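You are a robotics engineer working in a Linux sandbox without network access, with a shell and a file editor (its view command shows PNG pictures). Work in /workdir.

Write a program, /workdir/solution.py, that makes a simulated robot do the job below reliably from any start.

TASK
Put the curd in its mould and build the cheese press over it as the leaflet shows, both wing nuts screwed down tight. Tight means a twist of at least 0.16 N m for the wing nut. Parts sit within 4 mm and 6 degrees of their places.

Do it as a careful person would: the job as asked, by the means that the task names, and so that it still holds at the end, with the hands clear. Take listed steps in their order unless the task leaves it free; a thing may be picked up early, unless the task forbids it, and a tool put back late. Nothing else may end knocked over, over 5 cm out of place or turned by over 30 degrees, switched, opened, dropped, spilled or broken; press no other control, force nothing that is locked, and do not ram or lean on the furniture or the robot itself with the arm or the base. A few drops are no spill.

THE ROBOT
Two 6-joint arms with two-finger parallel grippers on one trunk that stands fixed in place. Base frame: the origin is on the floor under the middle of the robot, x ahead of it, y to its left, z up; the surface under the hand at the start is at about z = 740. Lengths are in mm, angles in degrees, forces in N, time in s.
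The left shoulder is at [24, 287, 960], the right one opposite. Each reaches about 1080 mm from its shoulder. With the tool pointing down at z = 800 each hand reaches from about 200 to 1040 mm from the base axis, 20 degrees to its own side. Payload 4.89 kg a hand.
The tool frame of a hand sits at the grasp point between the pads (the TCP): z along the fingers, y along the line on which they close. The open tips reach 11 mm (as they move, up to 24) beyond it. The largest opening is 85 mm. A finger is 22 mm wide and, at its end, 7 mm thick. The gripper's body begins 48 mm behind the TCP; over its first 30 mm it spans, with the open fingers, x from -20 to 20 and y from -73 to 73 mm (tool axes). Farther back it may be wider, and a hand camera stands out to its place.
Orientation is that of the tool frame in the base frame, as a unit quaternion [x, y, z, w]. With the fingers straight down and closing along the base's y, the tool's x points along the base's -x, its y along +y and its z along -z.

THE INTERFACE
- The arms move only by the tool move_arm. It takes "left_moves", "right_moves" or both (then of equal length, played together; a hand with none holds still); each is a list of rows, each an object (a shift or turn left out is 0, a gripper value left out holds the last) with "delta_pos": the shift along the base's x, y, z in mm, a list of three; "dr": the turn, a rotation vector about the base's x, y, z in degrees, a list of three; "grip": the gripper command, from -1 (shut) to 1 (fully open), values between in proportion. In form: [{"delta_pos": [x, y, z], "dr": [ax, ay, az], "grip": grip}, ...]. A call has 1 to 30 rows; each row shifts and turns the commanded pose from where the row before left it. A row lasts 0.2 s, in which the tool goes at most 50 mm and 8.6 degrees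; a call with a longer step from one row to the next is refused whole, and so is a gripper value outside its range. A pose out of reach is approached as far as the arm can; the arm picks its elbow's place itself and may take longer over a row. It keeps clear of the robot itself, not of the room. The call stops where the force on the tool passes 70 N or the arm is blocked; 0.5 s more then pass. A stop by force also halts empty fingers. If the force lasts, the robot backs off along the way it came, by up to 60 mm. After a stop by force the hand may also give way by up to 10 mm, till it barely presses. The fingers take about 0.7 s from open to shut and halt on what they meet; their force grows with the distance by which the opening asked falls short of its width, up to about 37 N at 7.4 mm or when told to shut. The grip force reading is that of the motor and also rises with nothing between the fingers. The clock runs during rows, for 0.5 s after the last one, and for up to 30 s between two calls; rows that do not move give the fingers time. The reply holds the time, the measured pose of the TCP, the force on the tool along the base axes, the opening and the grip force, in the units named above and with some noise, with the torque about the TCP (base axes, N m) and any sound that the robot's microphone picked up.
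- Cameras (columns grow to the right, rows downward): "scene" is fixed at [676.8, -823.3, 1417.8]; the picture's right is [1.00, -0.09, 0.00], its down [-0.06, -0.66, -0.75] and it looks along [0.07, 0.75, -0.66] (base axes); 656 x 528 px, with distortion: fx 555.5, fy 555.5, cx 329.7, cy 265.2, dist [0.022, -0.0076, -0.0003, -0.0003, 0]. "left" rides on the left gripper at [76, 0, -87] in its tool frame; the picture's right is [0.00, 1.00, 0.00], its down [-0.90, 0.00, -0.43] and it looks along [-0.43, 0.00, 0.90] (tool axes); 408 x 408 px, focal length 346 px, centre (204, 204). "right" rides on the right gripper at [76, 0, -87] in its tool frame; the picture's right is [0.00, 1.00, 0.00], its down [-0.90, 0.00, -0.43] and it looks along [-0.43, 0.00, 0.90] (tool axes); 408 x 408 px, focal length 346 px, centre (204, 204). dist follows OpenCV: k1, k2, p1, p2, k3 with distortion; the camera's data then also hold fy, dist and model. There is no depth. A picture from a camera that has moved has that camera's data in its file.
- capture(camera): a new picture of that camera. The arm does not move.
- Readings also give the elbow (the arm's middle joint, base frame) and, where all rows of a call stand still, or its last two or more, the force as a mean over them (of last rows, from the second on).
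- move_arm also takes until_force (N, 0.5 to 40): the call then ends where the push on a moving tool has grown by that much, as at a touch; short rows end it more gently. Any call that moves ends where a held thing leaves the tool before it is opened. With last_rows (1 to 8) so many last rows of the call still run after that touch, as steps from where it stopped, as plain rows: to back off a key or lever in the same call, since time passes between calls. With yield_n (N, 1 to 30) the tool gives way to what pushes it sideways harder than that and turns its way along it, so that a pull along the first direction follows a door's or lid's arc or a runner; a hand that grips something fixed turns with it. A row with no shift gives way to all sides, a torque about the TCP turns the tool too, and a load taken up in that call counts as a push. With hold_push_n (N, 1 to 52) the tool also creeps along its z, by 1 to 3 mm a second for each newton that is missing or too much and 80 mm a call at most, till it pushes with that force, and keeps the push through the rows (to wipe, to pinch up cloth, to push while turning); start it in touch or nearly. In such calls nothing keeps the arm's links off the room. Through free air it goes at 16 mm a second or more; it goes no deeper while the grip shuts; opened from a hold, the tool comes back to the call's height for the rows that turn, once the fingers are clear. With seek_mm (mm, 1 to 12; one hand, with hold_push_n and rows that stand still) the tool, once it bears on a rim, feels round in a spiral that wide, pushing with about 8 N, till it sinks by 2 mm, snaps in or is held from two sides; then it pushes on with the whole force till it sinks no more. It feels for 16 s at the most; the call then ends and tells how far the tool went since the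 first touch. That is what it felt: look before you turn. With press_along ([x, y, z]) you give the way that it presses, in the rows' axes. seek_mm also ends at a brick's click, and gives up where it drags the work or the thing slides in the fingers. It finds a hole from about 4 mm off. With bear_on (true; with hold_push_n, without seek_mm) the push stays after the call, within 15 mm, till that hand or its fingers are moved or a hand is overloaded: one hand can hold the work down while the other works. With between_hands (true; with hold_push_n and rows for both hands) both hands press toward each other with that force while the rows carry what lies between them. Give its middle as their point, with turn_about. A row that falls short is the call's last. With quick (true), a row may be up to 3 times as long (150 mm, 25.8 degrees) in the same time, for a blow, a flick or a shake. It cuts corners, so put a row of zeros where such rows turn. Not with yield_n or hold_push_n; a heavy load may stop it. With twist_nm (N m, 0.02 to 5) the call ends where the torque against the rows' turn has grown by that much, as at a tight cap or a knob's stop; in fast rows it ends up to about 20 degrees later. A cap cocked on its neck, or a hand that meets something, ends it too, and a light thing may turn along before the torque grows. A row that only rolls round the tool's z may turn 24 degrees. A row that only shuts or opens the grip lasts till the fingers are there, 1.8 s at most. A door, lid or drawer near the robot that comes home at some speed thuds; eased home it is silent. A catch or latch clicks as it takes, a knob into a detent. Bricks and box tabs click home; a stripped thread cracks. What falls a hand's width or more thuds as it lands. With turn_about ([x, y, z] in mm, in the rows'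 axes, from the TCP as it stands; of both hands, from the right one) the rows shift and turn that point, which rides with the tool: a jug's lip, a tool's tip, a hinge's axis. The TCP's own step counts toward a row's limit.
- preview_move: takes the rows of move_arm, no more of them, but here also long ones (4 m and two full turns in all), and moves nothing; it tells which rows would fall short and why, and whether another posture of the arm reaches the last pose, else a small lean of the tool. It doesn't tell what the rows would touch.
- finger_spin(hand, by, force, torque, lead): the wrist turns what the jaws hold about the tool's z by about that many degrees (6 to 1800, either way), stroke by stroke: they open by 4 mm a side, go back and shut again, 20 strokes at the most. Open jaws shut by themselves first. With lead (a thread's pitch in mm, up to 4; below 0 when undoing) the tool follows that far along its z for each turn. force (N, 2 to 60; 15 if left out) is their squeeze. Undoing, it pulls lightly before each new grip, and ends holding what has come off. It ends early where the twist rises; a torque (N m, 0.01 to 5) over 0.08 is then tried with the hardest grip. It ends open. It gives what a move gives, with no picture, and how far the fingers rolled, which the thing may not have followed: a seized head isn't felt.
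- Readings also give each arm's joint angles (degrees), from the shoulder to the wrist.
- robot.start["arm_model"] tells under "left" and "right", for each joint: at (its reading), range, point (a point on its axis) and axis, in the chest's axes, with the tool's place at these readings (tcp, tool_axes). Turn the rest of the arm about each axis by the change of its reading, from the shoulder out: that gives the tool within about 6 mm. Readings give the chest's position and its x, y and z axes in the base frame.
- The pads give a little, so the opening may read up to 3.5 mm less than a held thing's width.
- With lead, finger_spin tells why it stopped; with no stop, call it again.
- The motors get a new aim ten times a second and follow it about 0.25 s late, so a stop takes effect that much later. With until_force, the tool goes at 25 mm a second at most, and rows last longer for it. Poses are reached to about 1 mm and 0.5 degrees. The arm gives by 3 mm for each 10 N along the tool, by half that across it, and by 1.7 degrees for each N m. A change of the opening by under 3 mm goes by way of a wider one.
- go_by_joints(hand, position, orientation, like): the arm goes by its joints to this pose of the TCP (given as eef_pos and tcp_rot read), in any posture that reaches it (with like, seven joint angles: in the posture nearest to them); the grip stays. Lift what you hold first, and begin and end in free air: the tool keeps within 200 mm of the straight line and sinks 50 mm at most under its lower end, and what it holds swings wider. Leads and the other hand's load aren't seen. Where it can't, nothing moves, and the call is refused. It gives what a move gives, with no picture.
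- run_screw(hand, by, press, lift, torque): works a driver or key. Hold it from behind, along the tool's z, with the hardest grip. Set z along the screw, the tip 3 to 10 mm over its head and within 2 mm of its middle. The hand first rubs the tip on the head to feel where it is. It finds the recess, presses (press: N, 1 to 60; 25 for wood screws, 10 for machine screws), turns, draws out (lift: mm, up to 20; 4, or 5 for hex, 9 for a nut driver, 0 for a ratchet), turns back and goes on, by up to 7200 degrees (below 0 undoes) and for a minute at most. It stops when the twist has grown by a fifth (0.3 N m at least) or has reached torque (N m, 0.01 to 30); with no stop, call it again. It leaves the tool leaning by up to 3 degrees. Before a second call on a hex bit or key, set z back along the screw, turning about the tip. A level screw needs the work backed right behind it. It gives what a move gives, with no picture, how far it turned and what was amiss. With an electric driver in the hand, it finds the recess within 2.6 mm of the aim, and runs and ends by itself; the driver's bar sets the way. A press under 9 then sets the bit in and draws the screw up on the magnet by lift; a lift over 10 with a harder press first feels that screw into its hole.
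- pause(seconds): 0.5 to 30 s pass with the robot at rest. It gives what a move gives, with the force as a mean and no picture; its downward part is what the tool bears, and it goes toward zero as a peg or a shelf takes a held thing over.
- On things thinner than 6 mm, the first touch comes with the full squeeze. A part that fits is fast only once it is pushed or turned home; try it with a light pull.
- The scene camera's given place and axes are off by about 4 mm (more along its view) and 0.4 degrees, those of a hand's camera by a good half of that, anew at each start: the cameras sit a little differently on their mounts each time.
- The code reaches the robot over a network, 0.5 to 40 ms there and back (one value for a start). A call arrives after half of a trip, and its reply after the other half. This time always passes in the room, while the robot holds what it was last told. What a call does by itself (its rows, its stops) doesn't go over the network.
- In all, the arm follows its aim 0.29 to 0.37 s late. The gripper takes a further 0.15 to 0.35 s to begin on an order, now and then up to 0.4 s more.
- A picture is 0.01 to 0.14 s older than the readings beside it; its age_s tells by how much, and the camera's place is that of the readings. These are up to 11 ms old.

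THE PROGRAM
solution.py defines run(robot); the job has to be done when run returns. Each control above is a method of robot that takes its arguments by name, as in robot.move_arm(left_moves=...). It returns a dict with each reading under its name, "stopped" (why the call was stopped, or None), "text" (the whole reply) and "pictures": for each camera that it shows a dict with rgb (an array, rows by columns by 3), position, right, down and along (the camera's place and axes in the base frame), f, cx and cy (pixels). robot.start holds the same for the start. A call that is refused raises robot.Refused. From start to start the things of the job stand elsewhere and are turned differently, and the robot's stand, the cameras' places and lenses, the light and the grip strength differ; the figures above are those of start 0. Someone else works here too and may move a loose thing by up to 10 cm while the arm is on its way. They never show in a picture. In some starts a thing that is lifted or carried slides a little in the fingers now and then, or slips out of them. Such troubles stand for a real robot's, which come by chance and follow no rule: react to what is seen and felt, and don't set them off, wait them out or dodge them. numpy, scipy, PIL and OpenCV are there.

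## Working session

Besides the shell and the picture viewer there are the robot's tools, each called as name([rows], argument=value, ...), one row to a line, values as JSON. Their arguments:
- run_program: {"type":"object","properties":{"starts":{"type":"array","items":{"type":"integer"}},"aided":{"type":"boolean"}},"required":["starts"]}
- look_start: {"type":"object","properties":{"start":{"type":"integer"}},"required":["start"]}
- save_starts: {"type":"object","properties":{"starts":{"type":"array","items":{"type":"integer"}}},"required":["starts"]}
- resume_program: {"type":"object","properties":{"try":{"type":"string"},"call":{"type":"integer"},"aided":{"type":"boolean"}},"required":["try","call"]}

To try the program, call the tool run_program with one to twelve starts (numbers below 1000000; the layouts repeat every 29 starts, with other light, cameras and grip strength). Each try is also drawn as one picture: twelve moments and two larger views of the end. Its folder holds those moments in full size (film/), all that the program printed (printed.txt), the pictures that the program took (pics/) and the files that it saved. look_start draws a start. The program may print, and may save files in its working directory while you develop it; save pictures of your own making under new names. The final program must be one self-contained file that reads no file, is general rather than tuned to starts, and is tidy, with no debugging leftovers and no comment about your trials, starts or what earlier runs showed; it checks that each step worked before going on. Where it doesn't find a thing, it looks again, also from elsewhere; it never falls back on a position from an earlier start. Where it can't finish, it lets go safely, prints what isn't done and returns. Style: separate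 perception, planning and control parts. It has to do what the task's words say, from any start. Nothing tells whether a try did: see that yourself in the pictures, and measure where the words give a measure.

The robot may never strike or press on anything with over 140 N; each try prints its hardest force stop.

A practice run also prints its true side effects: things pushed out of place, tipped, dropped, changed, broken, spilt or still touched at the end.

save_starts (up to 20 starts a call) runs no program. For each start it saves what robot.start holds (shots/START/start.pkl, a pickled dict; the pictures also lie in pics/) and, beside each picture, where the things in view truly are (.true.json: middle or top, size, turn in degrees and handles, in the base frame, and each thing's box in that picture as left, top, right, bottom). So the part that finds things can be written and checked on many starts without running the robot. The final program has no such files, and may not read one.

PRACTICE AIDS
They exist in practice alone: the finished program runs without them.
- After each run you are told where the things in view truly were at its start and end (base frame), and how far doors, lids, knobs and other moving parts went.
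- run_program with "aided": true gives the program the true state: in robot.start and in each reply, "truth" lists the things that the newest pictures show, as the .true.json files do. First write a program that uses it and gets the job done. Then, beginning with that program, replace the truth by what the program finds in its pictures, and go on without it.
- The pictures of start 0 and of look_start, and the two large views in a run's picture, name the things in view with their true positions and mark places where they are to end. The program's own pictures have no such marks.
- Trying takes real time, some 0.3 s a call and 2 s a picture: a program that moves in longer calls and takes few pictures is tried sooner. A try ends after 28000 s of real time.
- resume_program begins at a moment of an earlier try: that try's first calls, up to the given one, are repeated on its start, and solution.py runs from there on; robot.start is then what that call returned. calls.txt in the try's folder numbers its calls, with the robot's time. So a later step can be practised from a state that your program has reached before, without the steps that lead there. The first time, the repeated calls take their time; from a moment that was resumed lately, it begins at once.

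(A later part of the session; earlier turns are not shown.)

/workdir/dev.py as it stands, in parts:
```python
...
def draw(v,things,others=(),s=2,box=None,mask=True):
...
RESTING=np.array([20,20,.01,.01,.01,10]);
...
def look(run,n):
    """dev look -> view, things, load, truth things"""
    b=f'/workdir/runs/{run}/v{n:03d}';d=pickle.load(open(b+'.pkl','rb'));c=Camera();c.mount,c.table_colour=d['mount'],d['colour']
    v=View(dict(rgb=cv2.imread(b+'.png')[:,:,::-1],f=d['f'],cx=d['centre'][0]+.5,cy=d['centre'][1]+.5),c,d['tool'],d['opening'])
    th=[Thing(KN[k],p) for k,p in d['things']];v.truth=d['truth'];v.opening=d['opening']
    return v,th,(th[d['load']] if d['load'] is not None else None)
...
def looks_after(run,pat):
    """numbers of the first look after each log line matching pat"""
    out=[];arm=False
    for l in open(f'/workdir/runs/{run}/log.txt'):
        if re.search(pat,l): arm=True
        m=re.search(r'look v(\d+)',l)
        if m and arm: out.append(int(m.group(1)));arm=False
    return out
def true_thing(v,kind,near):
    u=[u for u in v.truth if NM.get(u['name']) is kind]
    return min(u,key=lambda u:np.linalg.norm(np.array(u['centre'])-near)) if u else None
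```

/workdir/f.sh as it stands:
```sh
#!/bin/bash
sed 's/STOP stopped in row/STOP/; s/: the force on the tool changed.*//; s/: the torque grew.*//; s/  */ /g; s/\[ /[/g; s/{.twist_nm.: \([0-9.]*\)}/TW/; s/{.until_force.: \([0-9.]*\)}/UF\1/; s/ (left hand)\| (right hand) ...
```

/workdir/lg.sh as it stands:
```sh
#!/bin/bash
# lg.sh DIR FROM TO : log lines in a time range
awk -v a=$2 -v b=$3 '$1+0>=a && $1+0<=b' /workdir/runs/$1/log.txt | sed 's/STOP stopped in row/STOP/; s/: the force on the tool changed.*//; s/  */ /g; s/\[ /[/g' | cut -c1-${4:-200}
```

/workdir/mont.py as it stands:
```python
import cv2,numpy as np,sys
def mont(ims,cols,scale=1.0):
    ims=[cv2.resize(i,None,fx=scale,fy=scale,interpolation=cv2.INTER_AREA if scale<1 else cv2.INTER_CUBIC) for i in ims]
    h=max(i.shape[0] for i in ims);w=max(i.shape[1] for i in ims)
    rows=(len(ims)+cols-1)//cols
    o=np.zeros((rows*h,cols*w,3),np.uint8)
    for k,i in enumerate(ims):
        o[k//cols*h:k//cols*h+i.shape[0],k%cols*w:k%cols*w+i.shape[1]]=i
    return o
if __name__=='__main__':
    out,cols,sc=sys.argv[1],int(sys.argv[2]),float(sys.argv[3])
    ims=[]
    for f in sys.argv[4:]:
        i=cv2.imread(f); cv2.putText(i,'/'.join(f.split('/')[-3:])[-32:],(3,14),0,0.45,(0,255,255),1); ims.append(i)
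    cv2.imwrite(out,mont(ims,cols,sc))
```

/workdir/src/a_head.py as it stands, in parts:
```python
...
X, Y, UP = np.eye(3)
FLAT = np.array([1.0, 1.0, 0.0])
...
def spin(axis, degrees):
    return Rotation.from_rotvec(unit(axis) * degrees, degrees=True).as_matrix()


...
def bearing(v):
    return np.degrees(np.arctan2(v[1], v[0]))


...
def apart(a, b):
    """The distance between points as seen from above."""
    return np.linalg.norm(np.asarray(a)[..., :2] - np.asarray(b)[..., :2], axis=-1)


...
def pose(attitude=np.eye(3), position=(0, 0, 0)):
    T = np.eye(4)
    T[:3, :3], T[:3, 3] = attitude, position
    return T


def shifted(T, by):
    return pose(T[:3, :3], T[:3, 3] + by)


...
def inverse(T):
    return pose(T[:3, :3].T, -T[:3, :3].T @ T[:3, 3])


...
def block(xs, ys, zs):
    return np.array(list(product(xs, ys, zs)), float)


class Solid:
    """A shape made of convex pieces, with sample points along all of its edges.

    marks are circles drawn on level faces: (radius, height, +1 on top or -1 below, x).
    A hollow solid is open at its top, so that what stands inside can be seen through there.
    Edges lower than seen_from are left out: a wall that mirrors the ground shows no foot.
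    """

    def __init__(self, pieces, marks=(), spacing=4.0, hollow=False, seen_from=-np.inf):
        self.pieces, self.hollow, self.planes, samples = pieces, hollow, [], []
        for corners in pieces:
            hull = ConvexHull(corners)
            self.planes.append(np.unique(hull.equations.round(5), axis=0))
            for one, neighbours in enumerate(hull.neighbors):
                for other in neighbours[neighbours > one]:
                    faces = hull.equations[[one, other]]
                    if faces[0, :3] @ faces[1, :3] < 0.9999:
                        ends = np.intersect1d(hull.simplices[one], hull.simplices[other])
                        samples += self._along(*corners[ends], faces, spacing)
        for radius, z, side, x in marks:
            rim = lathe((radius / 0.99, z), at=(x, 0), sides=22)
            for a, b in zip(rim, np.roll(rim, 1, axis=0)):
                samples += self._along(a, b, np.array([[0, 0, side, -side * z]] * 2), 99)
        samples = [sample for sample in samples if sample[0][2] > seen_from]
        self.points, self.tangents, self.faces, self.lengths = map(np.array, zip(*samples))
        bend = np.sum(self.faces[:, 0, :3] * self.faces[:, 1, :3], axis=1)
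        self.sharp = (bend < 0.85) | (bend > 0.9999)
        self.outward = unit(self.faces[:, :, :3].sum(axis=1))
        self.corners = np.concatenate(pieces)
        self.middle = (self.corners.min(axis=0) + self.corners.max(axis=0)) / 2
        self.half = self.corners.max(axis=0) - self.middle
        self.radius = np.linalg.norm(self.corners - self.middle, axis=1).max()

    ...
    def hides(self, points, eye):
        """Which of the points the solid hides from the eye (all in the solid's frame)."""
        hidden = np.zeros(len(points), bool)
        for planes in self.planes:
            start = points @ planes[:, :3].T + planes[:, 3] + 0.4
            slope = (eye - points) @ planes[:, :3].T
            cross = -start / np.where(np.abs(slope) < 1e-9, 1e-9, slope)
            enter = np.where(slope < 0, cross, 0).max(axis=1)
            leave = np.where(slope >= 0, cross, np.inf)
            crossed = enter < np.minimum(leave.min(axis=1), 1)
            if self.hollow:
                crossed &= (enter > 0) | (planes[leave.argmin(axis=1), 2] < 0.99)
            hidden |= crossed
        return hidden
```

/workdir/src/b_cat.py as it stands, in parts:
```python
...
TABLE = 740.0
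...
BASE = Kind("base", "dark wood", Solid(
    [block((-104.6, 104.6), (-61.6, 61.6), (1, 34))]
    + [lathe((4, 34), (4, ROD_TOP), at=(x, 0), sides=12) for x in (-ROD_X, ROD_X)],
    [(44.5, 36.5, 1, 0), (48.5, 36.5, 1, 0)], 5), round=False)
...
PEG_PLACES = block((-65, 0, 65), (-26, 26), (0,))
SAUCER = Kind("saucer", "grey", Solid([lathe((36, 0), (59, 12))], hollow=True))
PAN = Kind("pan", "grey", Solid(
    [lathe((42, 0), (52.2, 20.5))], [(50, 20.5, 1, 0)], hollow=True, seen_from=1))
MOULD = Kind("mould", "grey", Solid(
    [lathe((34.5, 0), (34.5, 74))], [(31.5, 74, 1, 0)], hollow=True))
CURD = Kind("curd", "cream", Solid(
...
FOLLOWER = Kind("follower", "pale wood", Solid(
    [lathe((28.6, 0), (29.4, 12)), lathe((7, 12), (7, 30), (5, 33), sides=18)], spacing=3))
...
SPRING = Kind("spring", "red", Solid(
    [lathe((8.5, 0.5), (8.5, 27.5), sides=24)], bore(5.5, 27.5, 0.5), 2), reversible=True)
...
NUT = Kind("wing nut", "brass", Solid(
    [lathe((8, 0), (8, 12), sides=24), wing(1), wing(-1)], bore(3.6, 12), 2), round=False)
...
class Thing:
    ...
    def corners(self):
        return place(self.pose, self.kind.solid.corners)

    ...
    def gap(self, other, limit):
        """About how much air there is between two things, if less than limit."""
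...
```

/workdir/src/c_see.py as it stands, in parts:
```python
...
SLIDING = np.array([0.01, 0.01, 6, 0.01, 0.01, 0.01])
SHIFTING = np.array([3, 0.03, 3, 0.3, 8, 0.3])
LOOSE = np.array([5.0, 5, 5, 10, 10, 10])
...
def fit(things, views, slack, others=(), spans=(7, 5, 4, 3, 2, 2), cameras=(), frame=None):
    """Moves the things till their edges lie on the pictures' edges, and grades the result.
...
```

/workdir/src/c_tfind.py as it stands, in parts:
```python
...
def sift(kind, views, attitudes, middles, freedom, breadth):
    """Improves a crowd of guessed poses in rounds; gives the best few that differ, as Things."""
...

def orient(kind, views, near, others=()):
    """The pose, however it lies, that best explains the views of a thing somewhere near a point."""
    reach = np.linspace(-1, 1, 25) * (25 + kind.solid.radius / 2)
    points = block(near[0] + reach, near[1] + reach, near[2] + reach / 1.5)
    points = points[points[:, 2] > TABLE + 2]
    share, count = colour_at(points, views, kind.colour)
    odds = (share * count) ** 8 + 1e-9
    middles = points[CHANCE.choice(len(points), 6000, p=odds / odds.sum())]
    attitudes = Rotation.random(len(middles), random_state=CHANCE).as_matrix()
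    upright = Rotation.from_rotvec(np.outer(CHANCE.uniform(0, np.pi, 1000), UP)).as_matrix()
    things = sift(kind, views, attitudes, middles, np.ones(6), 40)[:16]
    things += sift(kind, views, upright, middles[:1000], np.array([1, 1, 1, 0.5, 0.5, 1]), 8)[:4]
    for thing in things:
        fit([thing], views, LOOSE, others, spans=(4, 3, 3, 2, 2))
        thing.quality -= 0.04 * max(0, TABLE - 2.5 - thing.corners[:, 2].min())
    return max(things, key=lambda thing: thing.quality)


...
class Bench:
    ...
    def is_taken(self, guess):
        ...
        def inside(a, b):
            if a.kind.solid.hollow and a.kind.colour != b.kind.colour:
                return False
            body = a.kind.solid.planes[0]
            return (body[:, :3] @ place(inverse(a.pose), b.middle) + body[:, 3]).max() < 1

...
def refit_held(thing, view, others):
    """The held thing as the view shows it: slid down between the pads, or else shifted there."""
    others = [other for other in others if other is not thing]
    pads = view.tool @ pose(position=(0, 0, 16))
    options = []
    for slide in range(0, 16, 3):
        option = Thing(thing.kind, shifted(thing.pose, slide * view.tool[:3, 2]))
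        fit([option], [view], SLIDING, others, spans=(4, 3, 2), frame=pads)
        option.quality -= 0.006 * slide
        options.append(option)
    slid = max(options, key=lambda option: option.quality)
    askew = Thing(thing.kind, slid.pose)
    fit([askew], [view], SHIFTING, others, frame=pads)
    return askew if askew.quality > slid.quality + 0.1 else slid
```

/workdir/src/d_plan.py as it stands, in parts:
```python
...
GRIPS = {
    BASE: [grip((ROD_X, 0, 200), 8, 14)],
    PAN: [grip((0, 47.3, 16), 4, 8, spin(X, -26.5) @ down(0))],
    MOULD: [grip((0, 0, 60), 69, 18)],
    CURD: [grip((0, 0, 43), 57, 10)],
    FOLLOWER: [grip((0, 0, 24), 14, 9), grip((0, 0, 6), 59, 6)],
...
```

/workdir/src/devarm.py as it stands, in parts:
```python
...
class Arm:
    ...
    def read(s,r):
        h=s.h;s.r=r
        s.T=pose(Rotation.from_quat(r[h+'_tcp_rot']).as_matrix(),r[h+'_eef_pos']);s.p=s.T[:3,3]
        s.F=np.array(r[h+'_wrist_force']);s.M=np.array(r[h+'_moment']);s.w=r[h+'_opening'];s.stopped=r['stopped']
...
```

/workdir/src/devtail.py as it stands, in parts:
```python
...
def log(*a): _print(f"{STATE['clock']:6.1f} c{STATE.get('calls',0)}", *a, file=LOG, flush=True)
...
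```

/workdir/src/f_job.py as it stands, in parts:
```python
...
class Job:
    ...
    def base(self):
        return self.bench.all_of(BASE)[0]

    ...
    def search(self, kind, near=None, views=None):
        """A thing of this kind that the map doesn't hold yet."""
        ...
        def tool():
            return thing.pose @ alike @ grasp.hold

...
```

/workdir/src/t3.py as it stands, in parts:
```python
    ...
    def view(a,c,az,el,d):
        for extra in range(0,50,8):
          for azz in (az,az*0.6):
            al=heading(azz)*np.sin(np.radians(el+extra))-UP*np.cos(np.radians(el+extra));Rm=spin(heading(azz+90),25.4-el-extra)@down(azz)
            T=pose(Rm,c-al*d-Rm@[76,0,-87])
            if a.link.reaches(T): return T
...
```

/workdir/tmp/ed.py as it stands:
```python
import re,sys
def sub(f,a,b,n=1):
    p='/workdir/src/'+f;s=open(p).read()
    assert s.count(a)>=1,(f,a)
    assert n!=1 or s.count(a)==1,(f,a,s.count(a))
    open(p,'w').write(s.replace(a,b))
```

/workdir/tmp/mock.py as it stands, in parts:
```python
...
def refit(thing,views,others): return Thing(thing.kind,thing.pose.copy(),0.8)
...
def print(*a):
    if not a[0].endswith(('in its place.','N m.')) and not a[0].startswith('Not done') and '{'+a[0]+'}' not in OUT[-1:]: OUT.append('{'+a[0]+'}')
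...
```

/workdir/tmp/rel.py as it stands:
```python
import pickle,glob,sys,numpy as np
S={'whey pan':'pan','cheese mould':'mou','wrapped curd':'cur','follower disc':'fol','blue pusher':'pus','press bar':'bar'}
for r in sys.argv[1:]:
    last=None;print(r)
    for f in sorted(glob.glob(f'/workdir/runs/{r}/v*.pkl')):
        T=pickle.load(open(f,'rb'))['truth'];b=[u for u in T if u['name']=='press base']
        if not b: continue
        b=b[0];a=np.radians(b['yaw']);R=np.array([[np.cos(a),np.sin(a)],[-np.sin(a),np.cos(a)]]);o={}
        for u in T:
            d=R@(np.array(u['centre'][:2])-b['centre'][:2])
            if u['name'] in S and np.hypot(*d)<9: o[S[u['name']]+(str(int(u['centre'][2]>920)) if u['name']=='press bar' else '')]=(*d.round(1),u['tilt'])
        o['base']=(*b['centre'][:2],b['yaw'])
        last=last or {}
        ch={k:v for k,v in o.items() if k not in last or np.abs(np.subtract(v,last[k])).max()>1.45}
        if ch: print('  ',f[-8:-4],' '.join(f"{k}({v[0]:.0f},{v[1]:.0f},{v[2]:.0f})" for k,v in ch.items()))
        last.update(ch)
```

View /workdir/tmp/o.png

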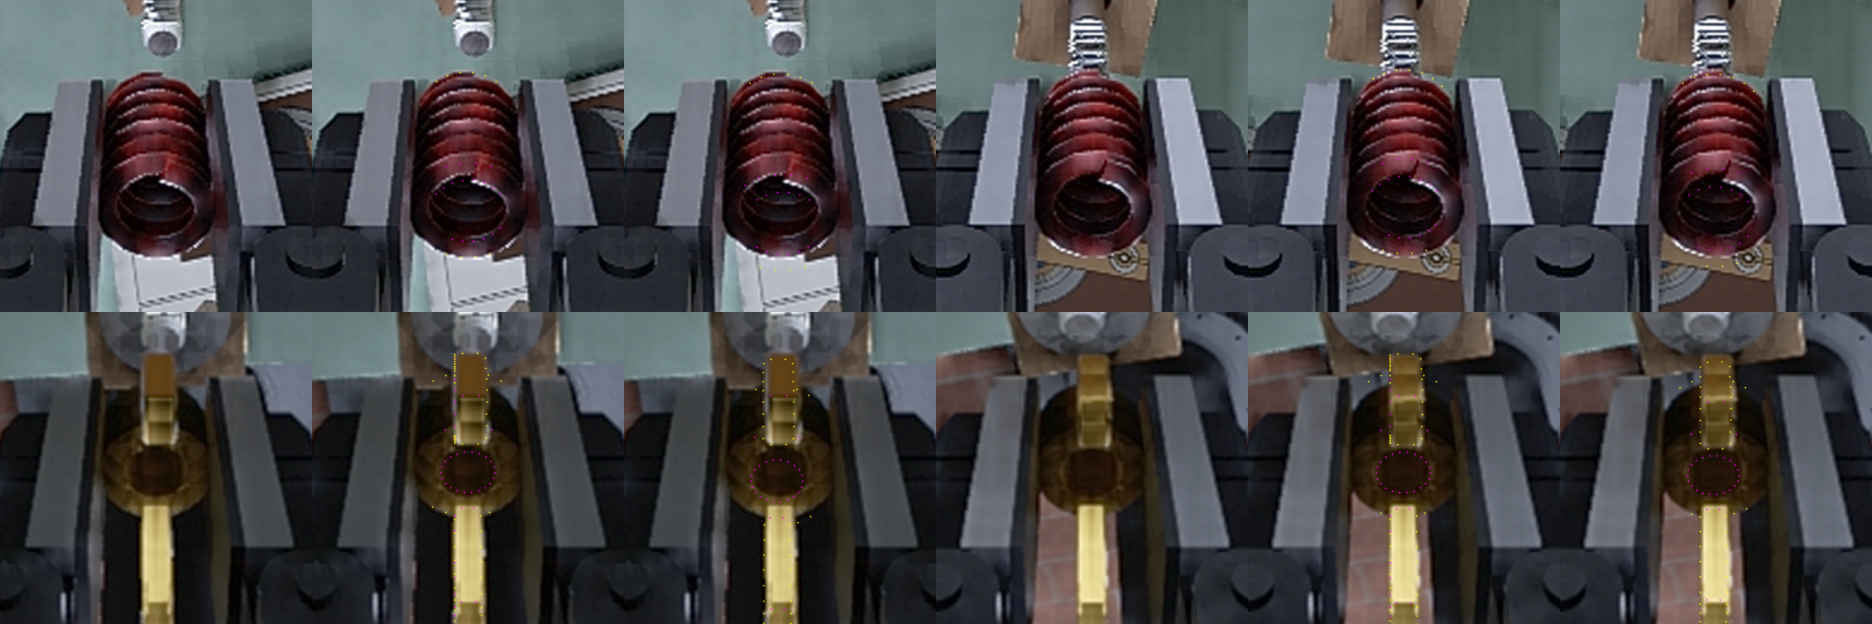

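```bash
cd /workdir && export OMP_NUM_THREADS=1 OPENBLAS_NUM_THREADS=1; cat > tmp/h3.py <<'E'
exec(open('dev.py').read())
def both(thing, view, others):
    others = [other for other in others if other is not thing]
    pads = view.tool @ pose(position=(0, 0, 16))
    options = []
    for slide in range(0, 16, 3):
        option = Thing(thing.kind, shifted(thing.pose, slide * view.tool[:3, 2]))
        fit([option], [view], SLIDING, others, spans=(4, 3, 2), frame=pads)
        option.quality -= 0.006 * slide
        options.append(option)
    slid = max(options, key=lambda option: option.quality)
    askew = Thing(thing.kind, slid.pose)
    fit([askew], [view], SHIFTING, others, frame=pads)
    return slid,askew
for d in sorted(glob.glob('runs/017*')):
    run=d[5:];first=False
    for l in open(d+'/log.txt'):
        if '> pinch' in l: first=True
        m=re.search(r'look v(\d+)',l)
        if m and first:
            v,th,ld=look(run,int(m.group(1)))
            if ld is None: continue
            first=False
            u=true_thing(v,ld.kind,ld.middle)
            if not u: continue
            s,a=both(ld,v,th);R=v.tool[:3,:3].T
            e=lambda t:np.round(R@(t.middle-u['centre']),1)
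            if ld.kind in(SPRING,NUT) or a.quality>s.quality+0.06 or np.abs(e(s)).max()>1.5: print(run[9:],m.group(1),ld.kind.name,'prior',e(ld),'slid',e(s),f'{s.quality:.2f} askew',e(a),f'{a.quality:.2f} t{a.tilt:.0f}/{u["tilt"]}')
E
python3 tmp/h3.py
```

```text
20 029 pan prior [ 0.1 -0.2  0.4] slid [ 0.1 -0.2  0.1] 0.57 askew [-1.2 -0.1  1.2] 0.82 t1/0
20 042 pan prior [ 0.6 -0.8  0.5] slid [ 0.6 -0.8  0.3] 0.68 askew [-0.1 -0.7  0.8] 0.82 t1/0
20 046 mould prior [-1.   0.3 -1. ] slid [-1.   0.3 -0.4] 0.66 askew [-0.6  0.3 -0.4] 0.76 t1/1
20 069 spring prior [ 0.3  0.2 -0.3] slid [0.3 0.2 0.5] 0.65 askew [-0.5  0.2  1. ] 0.78 t4/0
20 082 spring prior [ 0.4 -0.1 -0.4] slid [ 0.4 -0.1  0.2] 0.65 askew [-1.8 -0.1  2.2] 0.79 t5/175
20 088 spring prior [-0.5  0.1  0. ] slid [-0.5  0.1  0.6] 0.56 askew [-1.1  0.1  0.9] 0.68 t3/180
20 092 bar prior [ 0.6 -0.2 -0.4] slid [ 0.6 -0.2 -0.4] 0.74 askew [-0.  -0.2 -0.2] 0.81 t0/1
20 104 wing nut prior [ 0.5 -0.5  0.4] slid [ 0.5 -0.5 -0.1] 0.75 askew [ 1.  -0.5 -0.6] 0.78 t2/1
20 107 wing nut prior [ 0.5 -0.1 -0.1] slid [ 0.5 -0.1 -1. ] 0.78 askew [ 0.  -0.1 -0.3] 0.81 t2/1
22 043 pan prior [0.2 0.2 0.4] slid [0.2 0.2 2.2] 0.67 askew [-0.7  0.3  3.4] 0.80 t1/0
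22 050 mould prior [ 0.1 -0.6 -0.3] slid [ 0.1 -0.6  1.5] 0.75 askew [-0.4 -0.7  1.7] 0.81 t1/1
22 058 follower prior [-0.3  0.1  0.3] slid [-0.3  0.1  0.7] 0.80 askew [-1.1  0.1  2.5] 0.87 t1/0
22 065 pusher prior [ 1.3 -0.3  0.8] slid [ 1.3 -0.3  0.8] 0.81 askew [ 0.2 -0.3  2.1] 0.90 t0/0
22 073 spring prior [-0.  -0.5  0.7] slid [-0.  -0.5  0.2] 0.63 askew [ 0.4 -0.5 -1.2] 0.56 t3/0
22 077 spring prior [ 0.7 -0.3  1.6] slid [ 0.7 -0.3  2. ] 0.49 askew [-2.3 -0.3  4.9] 0.69 t2/0
22 091 spring prior [ 0.9 -0.   1.1] slid [ 0.9 -0.   1.3] 0.35 askew [-0.7 -0.   2.2] 0.68 t5/0
22 109 wing nut prior [1.  0.4 0.8] slid [1.  0.4 0.3] 0.78 askew [ 3.6  0.4 -2.6] 0.88 t4/1
22 115 wing nut prior [-0.5  0.1 -1.2] slid [-0.5  0.1 -0.7] 0.77 askew [-1.5  0.1  0.5] 0.80 t28/27
22 121 wing nut prior [ 0.3  0.  -0.6] slid [ 0.3  0.  -0.8] 0.78 askew [ 0.7  0.  -1.2] 0.82 t3/0
24 029 pan prior [-0.1 -0.2  0.4] slid [-0.1 -0.2  0.6] 0.45 askew [-1.1 -0.1  1.5] 0.85 t0/1
24 052 bar prior [ 0.3 -0.2  0.1] slid [ 0.3 -0.2 -0.6] 0.69 askew [-0.1 -0.2  0. ] 0.76 t1/0
24 058 spring prior [ 0.8 -0.1 -0.5] slid [ 0.8 -0.1 -0.5] 0.64 askew [-1.2 -0.1  1.4] 0.75 t2/0
24 062 spring prior [-0.8  0.3  0.8] slid [-0.8  0.3  0.7] 0.65 askew [-2.7  0.3  2.9] 0.74 t1/0
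24 078 wing nut prior [ 0.5 -0.2  0.3] slid [ 0.5 -0.2  0.2] 0.79 askew [-0.2 -0.2  1.2] 0.82 t2/1
24 081 wing nut prior [0.6 0.4 0.1] slid [ 0.6  0.4 -0.6] 0.77 askew [0.1 0.4 0. ] 0.81 t2/1
25 046 pan prior [-0.6 -0.4  0.5] slid [-0.6 -0.4  1.3] 0.64 askew [-1.4 -0.4  2.2] 0.80 t1/1
4 029 pan prior [-0.4  0.5  0.7] slid [-0.4  0.5  1.9] 0.64 askew [-1.1  0.5  1.6] 0.80 t0/0
4 058 spring prior [0.6 0.1 0.5] slid [0.6 0.1 0.7] 0.57 askew [0.4 0.1 0.4] 0.73 t5/0
4 062 spring prior [ 0.1  0.2 -0.7] slid [ 0.1  0.2 -0.5] 0.61 askew [-0.5  0.2  0.3] 0.68 t2/1
4 068 spring prior [ 0.8  0.3 -0. ] slid [0.8 0.3 0.2] 0.53 askew [ 0.8  0.3 -0.9] 0.73 t5/1
4 072 wing nut prior [-0.7 -0.5 -0.1] slid [-0.7 -0.5  0.6] 0.81 askew [-0.5 -0.5  0.5] 0.82 t1/1
4 090 wing nut prior [ 0.6  0.4 -1.2] slid [ 0.6  0.4 -1.2] 0.81 askew [-0.2  0.4 -0.2] 0.84 t2/0
4 093 wing nut prior [-0.7  0.5  0.5] slid [-0.7  0.5  0.4] 0.83 askew [-0.2  0.5 -0.1] 0.85 t2/0
4 109 wing nut prior [-0.1 -0.4  0.3] slid [-0.1 -0.4  0.1] 0.79 askew [ 1.9 -0.4 -2. ] 0.89 t4/0
53 029 pan prior [0.9 0.2 0.1] slid [0.9 0.2 0.6] 0.56 askew [-0.8  0.3  1.9] 0.76 t2/2
53 056 spring prior [0.2 0.3 0.5] slid [0.2 0.3 0.3] 0.55 askew [-2.8  0.3  3. ] 0.79 t3/0
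53 062 spring prior [ 0.6 -0.1 -0.4] slid [ 0.6 -0.1 -0.6] 0.58 askew [-0.7 -0.1  0.5] 0.71 t2/1
53 066 bar prior [0.5 0.1 0.1] slid [ 0.5  0.1 -0.4] 0.78 askew [ 0.2  0.1 -0.3] 0.86 t0/1
53 091 wing nut prior [0.9 0.3 0.2] slid [ 0.9  0.3 -0.7] 0.78 askew [0.3 0.3 0.1] 0.83 t2/1
53 094 wing nut prior [ 0.2 -0.   0.4] slid [ 0.2 -0.   0.1] 0.75 askew [ 1.7 -0.  -1.7] 0.84 t3/0
54 029 pan prior [ 0.3  0.1 -0.2] slid [0.3 0.1 0.1] 0.57 askew [-0.7  0.1  1.6] 0.79 t1/0
54 063 spring prior [ 0.9  0.2 -0.3] slid [ 0.9  0.2 -0.6] 0.64 askew [ 1.   0.2 -1.7] 0.71 t2/1
54 067 spring prior [ 0.1  0.4 -0.5] slid [ 0.1  0.4 -0.4] 0.68 askew [-1.2  0.4  0.9] 0.80 t2/0
54 099 wing nut prior [ 0.  -0.3  0.2] slid [ 0.  -0.3 -0.1] 0.80 askew [-0.6 -0.3  0.7] 0.84 t3/1
54 102 wing nut prior [-0.4 -0.3 -0. ] slid [-0.4 -0.3  0.3] 0.82 askew [-0.2 -0.3  0.1] 0.84 t3/0
54 118 wing nut prior [ 0.3 -0.  -0.9] slid [ 0.3  0.  -0.4] 0.74 askew [ 1.6  0.  -1.3] 0.82 t3/1
9 029 pan prior [-0.  -0.5 -0.3] slid [-0.  -0.5  0.8] 0.72 askew [-0.5 -0.4  1. ] 0.79 t1/0
```

```bash
cd /workdir && ./lg.sh 017_start53 682 700 | ./f.sh 170; echo; ./lg.sh 017_start54 752 767 | ./f.sh 170; echo; ./lg.sh 017_start54 650 667 | ./f.sh 170
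```

```text
 684.1 c391 r n20 d[-7.2 -7.7 1.2] a120.3 -> [672.6 -115.1 1007.7] F[-0.6 0.1 -1. ] M[-0.03, 0.03, 0.02] w85.3 g0.1 
 685.1 c393 look v074 [672.6 -115. 1007.6] F[0.4 0.5 -0.8] M[0.0, -0.02, 0.01]
 685.1 c393 recognise 1.1s washer q0.73 [674.1 -108.9 946.8] z944.3 tilt0.0 yaw-35.2 | err[0.1 0.1 0.8] foot944.0 tilt0 yaw-56.0
 685.1 c393 ## The washer is in its place.
 685.1 c393 > fill washer
 685.1 c393 > pinch washer w25/44 lean0
 691.5 c394 r n16 d[-89.6 -192.2 -181.8] a27.3 -> [579.7 -305.7 830.5] F[0.5 0.5 0.3] M[0.0, -0.02, -0.01] w44.1 g0.1 
 692.5 c396 look v075 [579.8 -306. 829.7] F[-0.6 0. -1. ] M[-0.02, 0.01, 0.0]
 692.5 c396 refit washer q0.76 [582.7 -307.6 760.5] z758.0 tilt0.0 yaw62.3 | err[-0.3 -0.6 0.5] foot758.0 tilt0 yaw-89.0
 693.5 c397 r n1 d[2.1 -1.1 -2.7] a0.3 -> [582.6 -307.4 826. ] F[-0.2 -0.3 0.7] M[-0.03, 0.0, 0.01] w44.1 g0.1 
 696.9 c398 r n12 d[0.1 -0.2 -45.2] a0.2 UF5 -> [584.5 -308.6 776.7] F[-0.7 -1.1 0.3] M[0.01, 0.04, -0.01] w44.1 g0.0 
 698.3 c399 r n4 d[0.1 0. 45. ] -> [585.2 -308.2 822.4] F[0.5 0.2 -1.2] M[-0.02, -0.01, 0.03] w44.1 g0.1 
 698.3 c399 ## The washer is not between the fingers.
 698.3 c399 > search washer 

 752.6 c431 look v085 [617.1 -192.2 822.1] F[0.9 -1.2 0.9] M[0.01, -0.03, -0.01]
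 752.6 c431 refit washer q0.81 [618.4 -194.5 753.4] z750.9 tilt0.2 yaw4.1 | err[0.4 0.5 1.4] foot750.0 tilt180 yaw12.0
 753.5 c432 l n1 d[1. -1.8 -0.3] a0.2 -> [618.5 -194.1 821.9] F[0. -0.2 -0.1] M[0.0, 0.01, 0.02] w43.8 g0.0 
 756.6 c433 l n12 d[-0.1 -0.5 -45.2] a0.2 UF5 -> [618.3 -195.6 776.4] F[1.2 -1.3 0.4] M[0.0, 0.0, -0.02] w43.8 g0.0 
 757.6 c435 look v086 [618.3 -195.6 776.5] F[0.5 1. -0.1] M[-0.04, 0.03, 0.0]
 757.6 c435 refit washer q0.79 [618.2 -194.5 753.4] z750.9 tilt0.2 yaw4.1 | err[0.2 0.5 1.4] foot750.0 tilt180 yaw12.0
 758.5 c436 l n1 d[-0. 0.7 0.1] a0.1 -> [618.9 -195. 776.4] F[0.8 0.4 -0.4] M[0.04, 0.04, -0.03] w43.8 g0.1 
 759.4 c437 l n1 d[-0.4 0.3 0.2] a0.1 -> [618.8 -195. 776.3] F[0.4 0.4 1.1] M[0.02, 0.01, 0.01] w43.8 g0.1 
 761.1 c438 l n1 d[0. 0. 0.] -> [619. -194.7 778.8] F[-0.4 1.4 4.2] M[-0.01, 0.06, -0.04] w0.0 g29.8 
 763.2 c439 l n1 d[0. 0. 0.] -> [619. -194.7 778.3] F[0.2 0.1 -0.1] M[0.02, 0.01, -0.03] w44.5 g0.0 
 764.7 c440 l n4 d[-0.1 -0.3 45. ] -> [618.9 -195.9 820.7] F[0.2 0.2 0.5] M[0.02, 0.0, 0.01] w44.5 g0.0 
 764.7 c440 ## The washer did not sit right in the fingers.
 764.7 c440 > search washer 

 652.5 c366 r n18 d[-182.8 -273.8 -170.1] a98.6 -> [597.7 -221.9 826.6] F[-0.2 0.1 -0.4] M[0.03, 0.0, 0.0] w43.9 g0.1 
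 653.5 c368 look v073 [597.7 -222. 826.1] F[0.4 0.1 -0.7] M[0.02, -0.04, 0.03]
 653.5 c368 refit washer q0.78 [599.3 -220.1 760.5] z758.0 tilt0.0 yaw-14.4 | err[0.3 -0.1 0.5] foot758.0 tilt0 yaw-90.0
 654.4 c369 r n1 d[1.1 1.3 -0.2] a0.1 -> [598.8 -220.2 826. ] F[0.8 0.1 -0.3] M[-0.02, 0.01, 0.01] w43.9 g0.0 
 657.5 c370 r n12 d[0.5 0.1 -45.2] a0.2 UF5 -> [598.8 -220.1 778.8] F[-0.6 0.3 0. ] M[0.02, 0.01, -0.02] w43.9 g0.1 
 658.5 c372 look v074 [598.8 -220.1 779. ] F[-0.2 0.1 0.7] M[-0.01, 0.01, 0.01]
 658.5 c372 refit washer q0.86 [599.3 -219.9 760.5] z758.0 tilt0.0 yaw-14.4 | err[0.3 0.1 0.5] foot758.0 tilt0 yaw-90.0
 659.5 c373 r n1 d[0.3 0.1 1.3] a0.2 -> [599.4 -219.4 780.9] F[0. -1. -0.7] M[0.0, 0.01, -0.02] w43.9 g0.0 
 661.1 c374 r n1 d[0. 0. 0.] -> [599.3 -219.4 781. ] F[0.1 -0.1 0.1] M[-0.01, 0.0, -0.02] w23.8 g39.7 
 662.6 c375 r n4 d[0. 0. 15.] UF12.0 -> [599. -220. 796.8] F[-0.4 -0.5 0. ] M[0.0, 0.01, 0.0] w23.8 g40.0 
 662.6 c375 > put_on washer
 664.7 c376 r n20 d[209.2 210.1 209.1] a1.4 -> [652.1 -166.3 840.7] F[0. 0.3 -0.1] M[-0.03, -0.01, 0.01] w0.0 g31.2 STOP 7: the held thing left the tool; the commanded po
 666.2 c377 ## The washer has slipped from the fingers.
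```

```bash
cd /workdir && python3 tmp/rel.py 017_start54 017_start53 017_start4 017_start24 | cut -c1-220 | awk 'NR%3==1' | head -30; ./lg.sh 017_start54 295 325 | ./f.sh 170
```

```text
017_start54
   v030 pan(1,-0,0)
   v048 fol(2,3,0)
   v059 bar1(-2,-0,1)
   v072 bar1(1,-0,0)
017_start53
   v030 pan(-0,1,0)
   v038 cur(1,2,0)
   v049 fol(-1,2,0)
   v057 mou(-0,1,0)
   v096 base(736,-60,38)
   v029 pan(-1,1,0)
   v037 cur(1,-1,1)
   v044 mou(-1,-1,0) cur(-1,0,0)
   v054 bar1(0,0,0)
017_start24
   v030 pan(-1,1,0)
   v038 cur(-2,1,0)
   v049 pus(-1,1,0)
   v054 bar1(-1,-0,0)
   v075 bar1(1,-1,0)
 295.4 c151 l n29 d[38.9 -403.7 65.7] a29.4 -> [776.2 62.2 878. ] F[-0.4 0.6 -1. ] M[0.02, -0.02, -0.01] w67.9 g39.7 
 296.4 c153 look v040 [776.1 62.2 878.1] F[-0.7 0.2 -0.6] M[0.02, -0.04, -0.01]
 296.4 c153 refit_held mould q0.78 [776.3 62.1 856.8] z819.8 tilt0.2 yaw-15.6 | err[0.3 0.1 -0.2] foot820.0 tilt0 yaw-24.0
 296.4 c153 refit base q0.89 [776.2 60. 850. ] z740.0 tilt0.0 yaw114.3 | err[-0.8 0. -0. ] foot740.0 tilt0 yaw114.0
 298.4 c154 l n6 d[-0.1 -2.1 -20.8] a0.2 UF3.0 -> [777.1 57.5 857.5] F[0.2 0.1 -0.5] M[-0.02, -0.02, 0.02] w67.9 g39.8 
 299.2 c155 l n1 d[-0.8 1.8 -0.1] a0.1 -> [776.2 59.5 857.2] F[0. -0.6 -1.1] M[-0.04, -0.01, -0.02] w67.9 g40.1 
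 300.1 c156 l n1 d[-0.2 0.4 0.1] a0.2 -> [776.2 59.4 857. ] F[0.2 -0.5 -0.5] M[-0.02, -0.01, 0.0] w67.9 g39.2 
 301.0 c157 l n1 d[-0.2 0.5 0.2] a0.3 -> [775.5 60. 857.1] F[0.6 0.4 -1.3] M[-0.02, -0.01, -0.02] w67.9 g39.8 
 301.0 c157 > lower mould
 302.1 c158 l n2 d[0. 0. -7.8] UF3.0 -> [774.5 60.6 850. ] F[0.4 1. -1.1] M[0.02, 0.01, -0.03] w67.9 g39.4 
 303.9 c159 l n5 d[0. 0. -16.2] UF3.0 -> [775. 60.8 836.4] F[0.6 -0.2 0. ] M[0.03, 0.01, -0.01] w67.9 g39.3 STOP 5
 306.7 c161 l n1 d[0. 0. 0.] -> [775. 60.8 836.4] F[-0.2 0.3 -0.2] M[0.02, -0.03, 0.0] w78.9 g0.0 
 308.2 c162 l n4 d[-0.1 0.1 45. ] -> [776.4 60.2 879.4] F[0.2 0.5 -0.8] M[0.0, 0.01, -0.02] w78.9 g0.0 
 308.2 c162 > check_seated mould mould
 309.2 c164 look v041 [776.5 60.3 879.2] F[-0.5 -0.7 0.3] M[-0.01, -0.03, 0.0]
 309.2 c164 refit base q0.85 [776.1 60.1 850. ] z740.0 tilt0.0 yaw114.3 | err[-0.9 0.1 -0. ] foot740.0 tilt0 yaw114.0
 309.2 c164 refit mould q0.76 [775.1 61.1 815. ] z778.0 tilt0.0 yaw-15.6 | err[0.1 0.1 0. ] foot778.0 tilt0 yaw-24.0
 309.2 c164 ## The mould is in its place.
 309.2 c164 > fill curd
 309.2 c164 > pinch curd w57/76 lean0
 313.9 c165 l n15 d[105.9 188.9 -41.7] a11.4 -> [881. 248.4 839.4] F[-0.2 0. -0.6] M[-0.02, 0.01, -0.02] w76.5 g0.1 
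 314.9 c167 look v042 [880.6 248.7 840.1] F[-0.2 -0.4 0.5] M[-0.02, -0.01, 0.0]
 314.9 c167 refit curd q0.82 [882.7 249.2 767. ] z740.0 tilt0.0 yaw-4.3 | err[0.7 0.2 0. ] foot740.0 tilt0 yaw62.0
 315.9 c168 l n1 d[1.5 0.3 -1.8] a0.2 -> [882.2 249. 838.9] F[0.1 0.3 -0.3] M[-0.03, -0.02, 0.02] w75.8 g0.1 
 318.9 c169 l n12 d[0.5 0.2 -46.4] a0.3 UF5 -> [883.2 249.1 791.1] F[-0.8 0. -0.4] M[0.01, 0.05, -0.02] w76.3 g0.0 
 319.9 c171 look v043 [883.1 249. 791. ] F[-0.4 -0.4 -0.1] M[0.02, 0.01, -0.03]
 319.9 c171 refit curd q0.91 [882.7 249.2 767. ] z740.0 tilt0.0 yaw-4.3 | err[0.7 0.2 0. ] foot740.0 tilt0 yaw62.0
 320.9 c172 l n1 d[-0.3 0.2 1. ] a0.2 -> [882.4 249.4 792.3] F[-1.1 1.1 -0.3] M[0.01, 0.03, -0.01] w75.8 g0.1 
 322.8 c173 l n1 d[0. 0. 0.] -> [882.4 249.4 792.5] F[-0.1 0.7 -0.9] M[0.0, -0.03, 0.0] w56.8 g39.4 
 324.3 c174 l n4 d[0. 0. 15.] UF12.0 -> [883.1 248.9 807.8] F[-0.3 -0.5 -0.6] M[-0.02, 0.0, 0.03] w56.8 g39.4 
 324.3 c174 > put_on curd
```

```bash
cd /workdir/tmp && cat > e18.py <<'E'
from ed import sub
A,B,C,T,P,R,J=['../src/'+f+'.py' for f in 'a_head b_cat c_see c_tfind d_plan e_arm f_job'.split()]
# hollow solids have a mouth
sub(A,"""    A hollow solid is open at its top, so that what stands inside can be seen through there.
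""","""    A solid with a mouth (its radius) is hollow, and what stands inside can be seen through there.
""")
sub(A,"spacing=4.0, hollow=False, seen_from","spacing=4.0, mouth=0.0, seen_from")
sub(A,"self.pieces, self.hollow, self.planes, samples = pieces, hollow, [], []","self.pieces, self.mouth, self.planes, samples = pieces, mouth, [], []")
sub(A,"""            crossed = enter < np.minimum(leave.min(axis=1), 1)
            if self.hollow:
                crossed &= (enter > 0) | (planes[leave.argmin(axis=1), 2] < 0.99)
""","""            way_out = np.minimum(leave.min(axis=1), 1)
            crossed = enter < way_out
            if self.mouth:
                by_wall = apart(points + way_out[:, None] * (eye - points), (0, 0)) > self.mouth
                crossed &= (enter > 0) | by_wall | (planes[leave.argmin(axis=1), 2] < 0.99)
""")
sub(B,"(59, 12))], hollow=True)","(59, 12))], mouth=58)")
sub(B,"[(50, 20.5, 1, 0)], hollow=True,","[(50, 20.5, 1, 0)], mouth=51,")
sub(B,"[(31.5, 74, 1, 0)], hollow=True)","[(31.5, 74, 1, 0)], mouth=31)")
sub(T,"a.kind.solid.hollow and","a.kind.solid.mouth and")
# held things
sub(C,"SHIFTING = np.array([3, 0.03, 3, 0.3, 8, 0.3])","SHIFTING = np.array([0.6, 0.03, 0.6, 0.3, 8, 0.3])")
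sub(T,"""    return askew if askew.quality > slid.quality + 0.1 else slid""","""    if askew.quality > slid.quality + 0.1 and np.linalg.norm(askew.corners - slid.corners, axis=1).max() > 4:
        return askew
    return Thing(thing.kind, slid.pose, max(slid.quality, askew.quality))""")
sub(T,"""slid down between the pads, or else shifted there.""","""slid down between the pads, or clearly askew there.""")
# floating
sub(T,"""        thing.quality -= 0.04 * max(0, TABLE - 2.5 - thing.corners[:, 2].min())
""","""        height = thing.corners[:, 2].min() - TABLE
        afloat = height > 4 and all(thing.gap(other, 4) >= 4 for other in others)
        thing.quality -= 0.04 * max(0, -2.5 - height) + 0.15 * afloat
""")
E
python3 e18.py; cd ..; grep -n hollow src/[a-f]_*.py tmp/mock.py; cat > tmp/h4.py <<'E'
exec(open('dev.py').read())
for d in sorted(glob.glob('runs/017*')):
    run=d[5:]
    for n in looks_after(run,'> check_seated +follower'):
        out=[]
        for k in range(4):
            v,th,ld=look(run,n+k);f=[t for t in th if t.kind is FOLLOWER]
            if not f: 
                f=[F];
            F=f[0];s=refit(F,[v],th);u=true_thing(v,FOLLOWER,F.middle)
            out.append(f"{s.quality:.2f}"+(str(np.round(s.middle-u['centre'],1)) if u else ''))
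        print(run,n,*out)
E
python3 tmp/h4.py
```

```text
src/a_head.py:107:    A solid with a mouth (its radius) is hollow, and what stands inside can be seen through there.
017_start20 55 0.57[-0.4 -0.   1. ] 0.59[-0.  -0.5  1. ] 0.61[-0.3 -0.5  1. ] 0.58[ 0.1 -0.3  1. ]
017_start22 59 0.65[-0.6  0.5  0.4] 0.70[ 0.4 -0.   0.4] 0.69[0.2 0.1 0.4] 0.69[0.4 0.2 0.4]
017_start24 42 0.59[-0.6  0.6  0.3] 0.55[ 0.  -0.   0.3] 0.68[-0.2  0.2  0.3] 0.59[-0.   0.4  0.3]
017_start25 59 0.41[-0.8  1.1  1. ] 0.45[-0.5  0.3  1. ] 0.45[-0.2  0.5  1. ] 0.50[-0.  -0.1  1. ]
017_start4 44 0.58[-0.4 -0.1  0.2] 0.56[-0.3  0.2  0.2] 0.56[-0.9  0.3  0.2] 0.64[-0.5  0.1  0.2]
017_start53 42 0.49[0.5 0.1 0.5] 0.54[ 0.6 -0.4  0.5] 0.60[-0.1  0.1  0.6] 0.61[0.1 0.3 0.6]
017_start54 49 0.61[0.5 0.1 0.3] 0.66[ 0.4 -0.3  0.3] 0.65[ 0.8 -0.   0.3] 0.51[ 0.4 -0.4  0.3]
```

```bash
cd /workdir && export OMP_NUM_THREADS=1 OPENBLAS_NUM_THREADS=1; cat > tmp/b1.py <<'E'
exec(open('dev.py').read())
ims=[]
for run in ['017_start20','017_start22','017_start4','017_start54']:
    for n in looks_after(run,'> search +base')[-1:]:
        vs=[look(run,n+k)[0] for k in range(3)];v,th,_=look(run,n)
        old=[t for t in look(run,n-1)[1] if t.kind is BASE]
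        u=[u for v in vs for u in v.truth if u['name']=='press base'][0]
        print(run,n,u['centre'],u['yaw'],[(t.middle,bearing(t.pose[:3,0])) for t in old])
        ims+=[draw(v,[Thing(BASE,pose(spin(UP,u['yaw']),(*u['centre'][:2],TABLE)))],[],2,mask=False) for v in vs]
cv2.imwrite('tmp/o.png',mont(ims[:6],3,0.7))
E
python3 tmp/b1.py
```

```text
017_start20 109 [640.0, -49.0, 850.0] -23.0 [(array([635.45, -76.66, 850.  ]), np.float64(-2.195232989332938))]
017_start22 126 [720.0, -33.0, 850.0] -14.0 [(array([723.72, -18.06, 849.99]), np.float64(-2.6814202463979213))]
017_start4 98 [760.0, 42.0, 850.0] -111.0 [(array([728.49,  44.72, 850.  ]), np.float64(94.03327289779737))]
017_start54 120 [736.0, 32.0, 850.0] 85.0 [(array([770.6,  38. , 850. ]), np.float64(112.57171733055054))]
```

View /workdir/tmp/o.png

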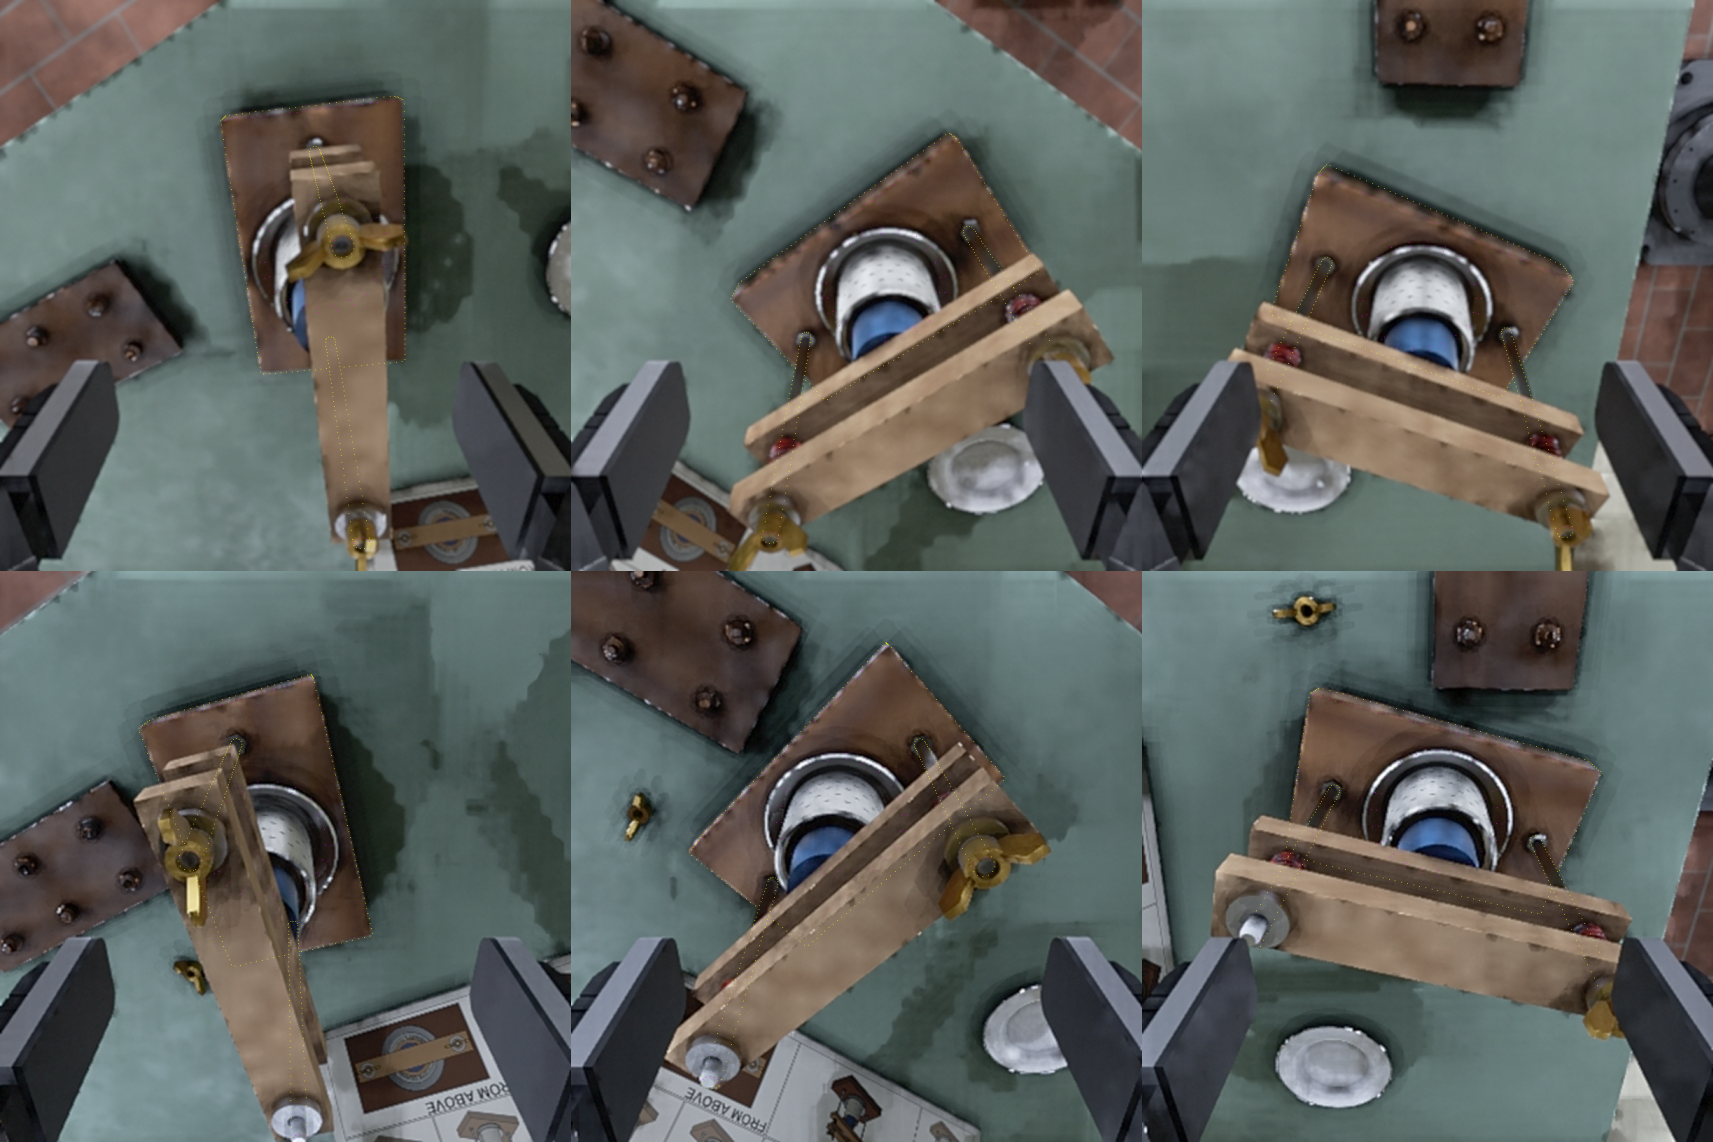

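```bash
cd /workdir/tmp && export OMP_NUM_THREADS=1 OPENBLAS_NUM_THREADS=1; cat > e19.py <<'E'
from ed import sub
A,B,C,T,P,R,J=['../src/'+f+'.py' for f in 'a_head b_cat c_see c_tfind d_plan e_arm f_job'.split()]
sub(T,'''def orient(kind''','''def relocate(base, riders, views, others):
    """The base after a push or a turn, partly hidden by the things that ride on it."""
    reach = np.arange(-100, 101, 10)
    crowd = block(reach, reach, range(-60, 61, 6))
    attitudes = np.array([spin(UP, yaw) for yaw in crowd[:, 2]]) @ base.pose[:3, :3]
    options = sift(BASE, views, attitudes, base.middle + crowd * FLAT, np.array([1, 1, 0, 0, 0, 1]), 6)
    for option in options:
        moved = [Thing(rider.kind, option.pose @ inverse(base.pose) @ rider.pose) for rider in riders]
        fit([option], views, RESTING, moved + [other for other in others if other not in riders])
    return max(options, key=lambda option: option.quality)


def orient(kind''')
E
python3 e19.py; cd ..; cat > tmp/b2.py <<'E'
exec(open('dev.py').read())
import resource
for run in ['017_start20','017_start22','017_start4','017_start54']:
    for n in looks_after(run,'> search +base'):
        vs=[look(run,n+k)[0] for k in range(3)];v,th,_=look(run,n)
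        old=[t for t in look(run,n-1)[1] if t.kind is BASE][0]
        u=[u for v in vs for u in v.truth if u['name']=='press base'][0]
        riders=[t for t in th if t.kind in GRIPS and t.pose[2,3]>770 and apart(t.middle,old.middle)<90]
        for off in [(0,0,0),(60,-50,0)]:
            o=Thing(BASE,shifted(old.pose,off));rs=[Thing(r.kind,shifted(r.pose,off)) for r in riders]
            t0=time.time();s=relocate(o,rs,vs,[t for t in th if t not in riders])
            print(run,n,len(riders),f'{time.time()-t0:.1f}s q{s.quality:.2f}',s.middle-u['centre'],bearing(s.pose[:3,0]).round(1),u['yaw'])
print(resource.getrusage(0).ru_maxrss/1e3)
E
python3 tmp/b2.py
```

```text
017_start20 34 0 2.5s q0.70 [-0.48 -0.22  0.  ] -2.3 -2.0
017_start20 34 0 2.4s q0.70 [-0.47 -0.23  0.  ] -2.3 -2.0
017_start20 109 13 2.5s q0.54 [-0.49  0.25  0.  ] -22.6 -23.0
017_start20 109 13 2.2s q0.54 [-0.49  0.25  0.  ] -22.6 -23.0
017_start22 126 12 2.2s q0.72 [ 0.11 -0.32 -0.01] -14.4 -14.0
017_start22 126 12 2.1s q0.71 [ 0.12 -0.35 -0.01] -14.4 -14.0
017_start4 98 12 2.1s q0.79 [ 0.68  0.22 -0.  ] 69.3 -111.0
017_start4 98 12 2.1s q0.79 [ 0.69  0.2  -0.  ] 69.3 -111.0
017_start54 107 12 2.2s q0.83 [ 0.21 -0.11 -0.  ] 112.6 113.0
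017_start54 107 12 2.3s q0.83 [ 0.22 -0.1  -0.  ] 112.6 113.0
017_start54 120 13 2.6s q0.85 [-0.25 -0.08 -0.  ] 85.2 85.0
017_start54 120 13 2.5s q0.85 [-0.26 -0.08 -0.  ] 85.2 85.0
709.092
```

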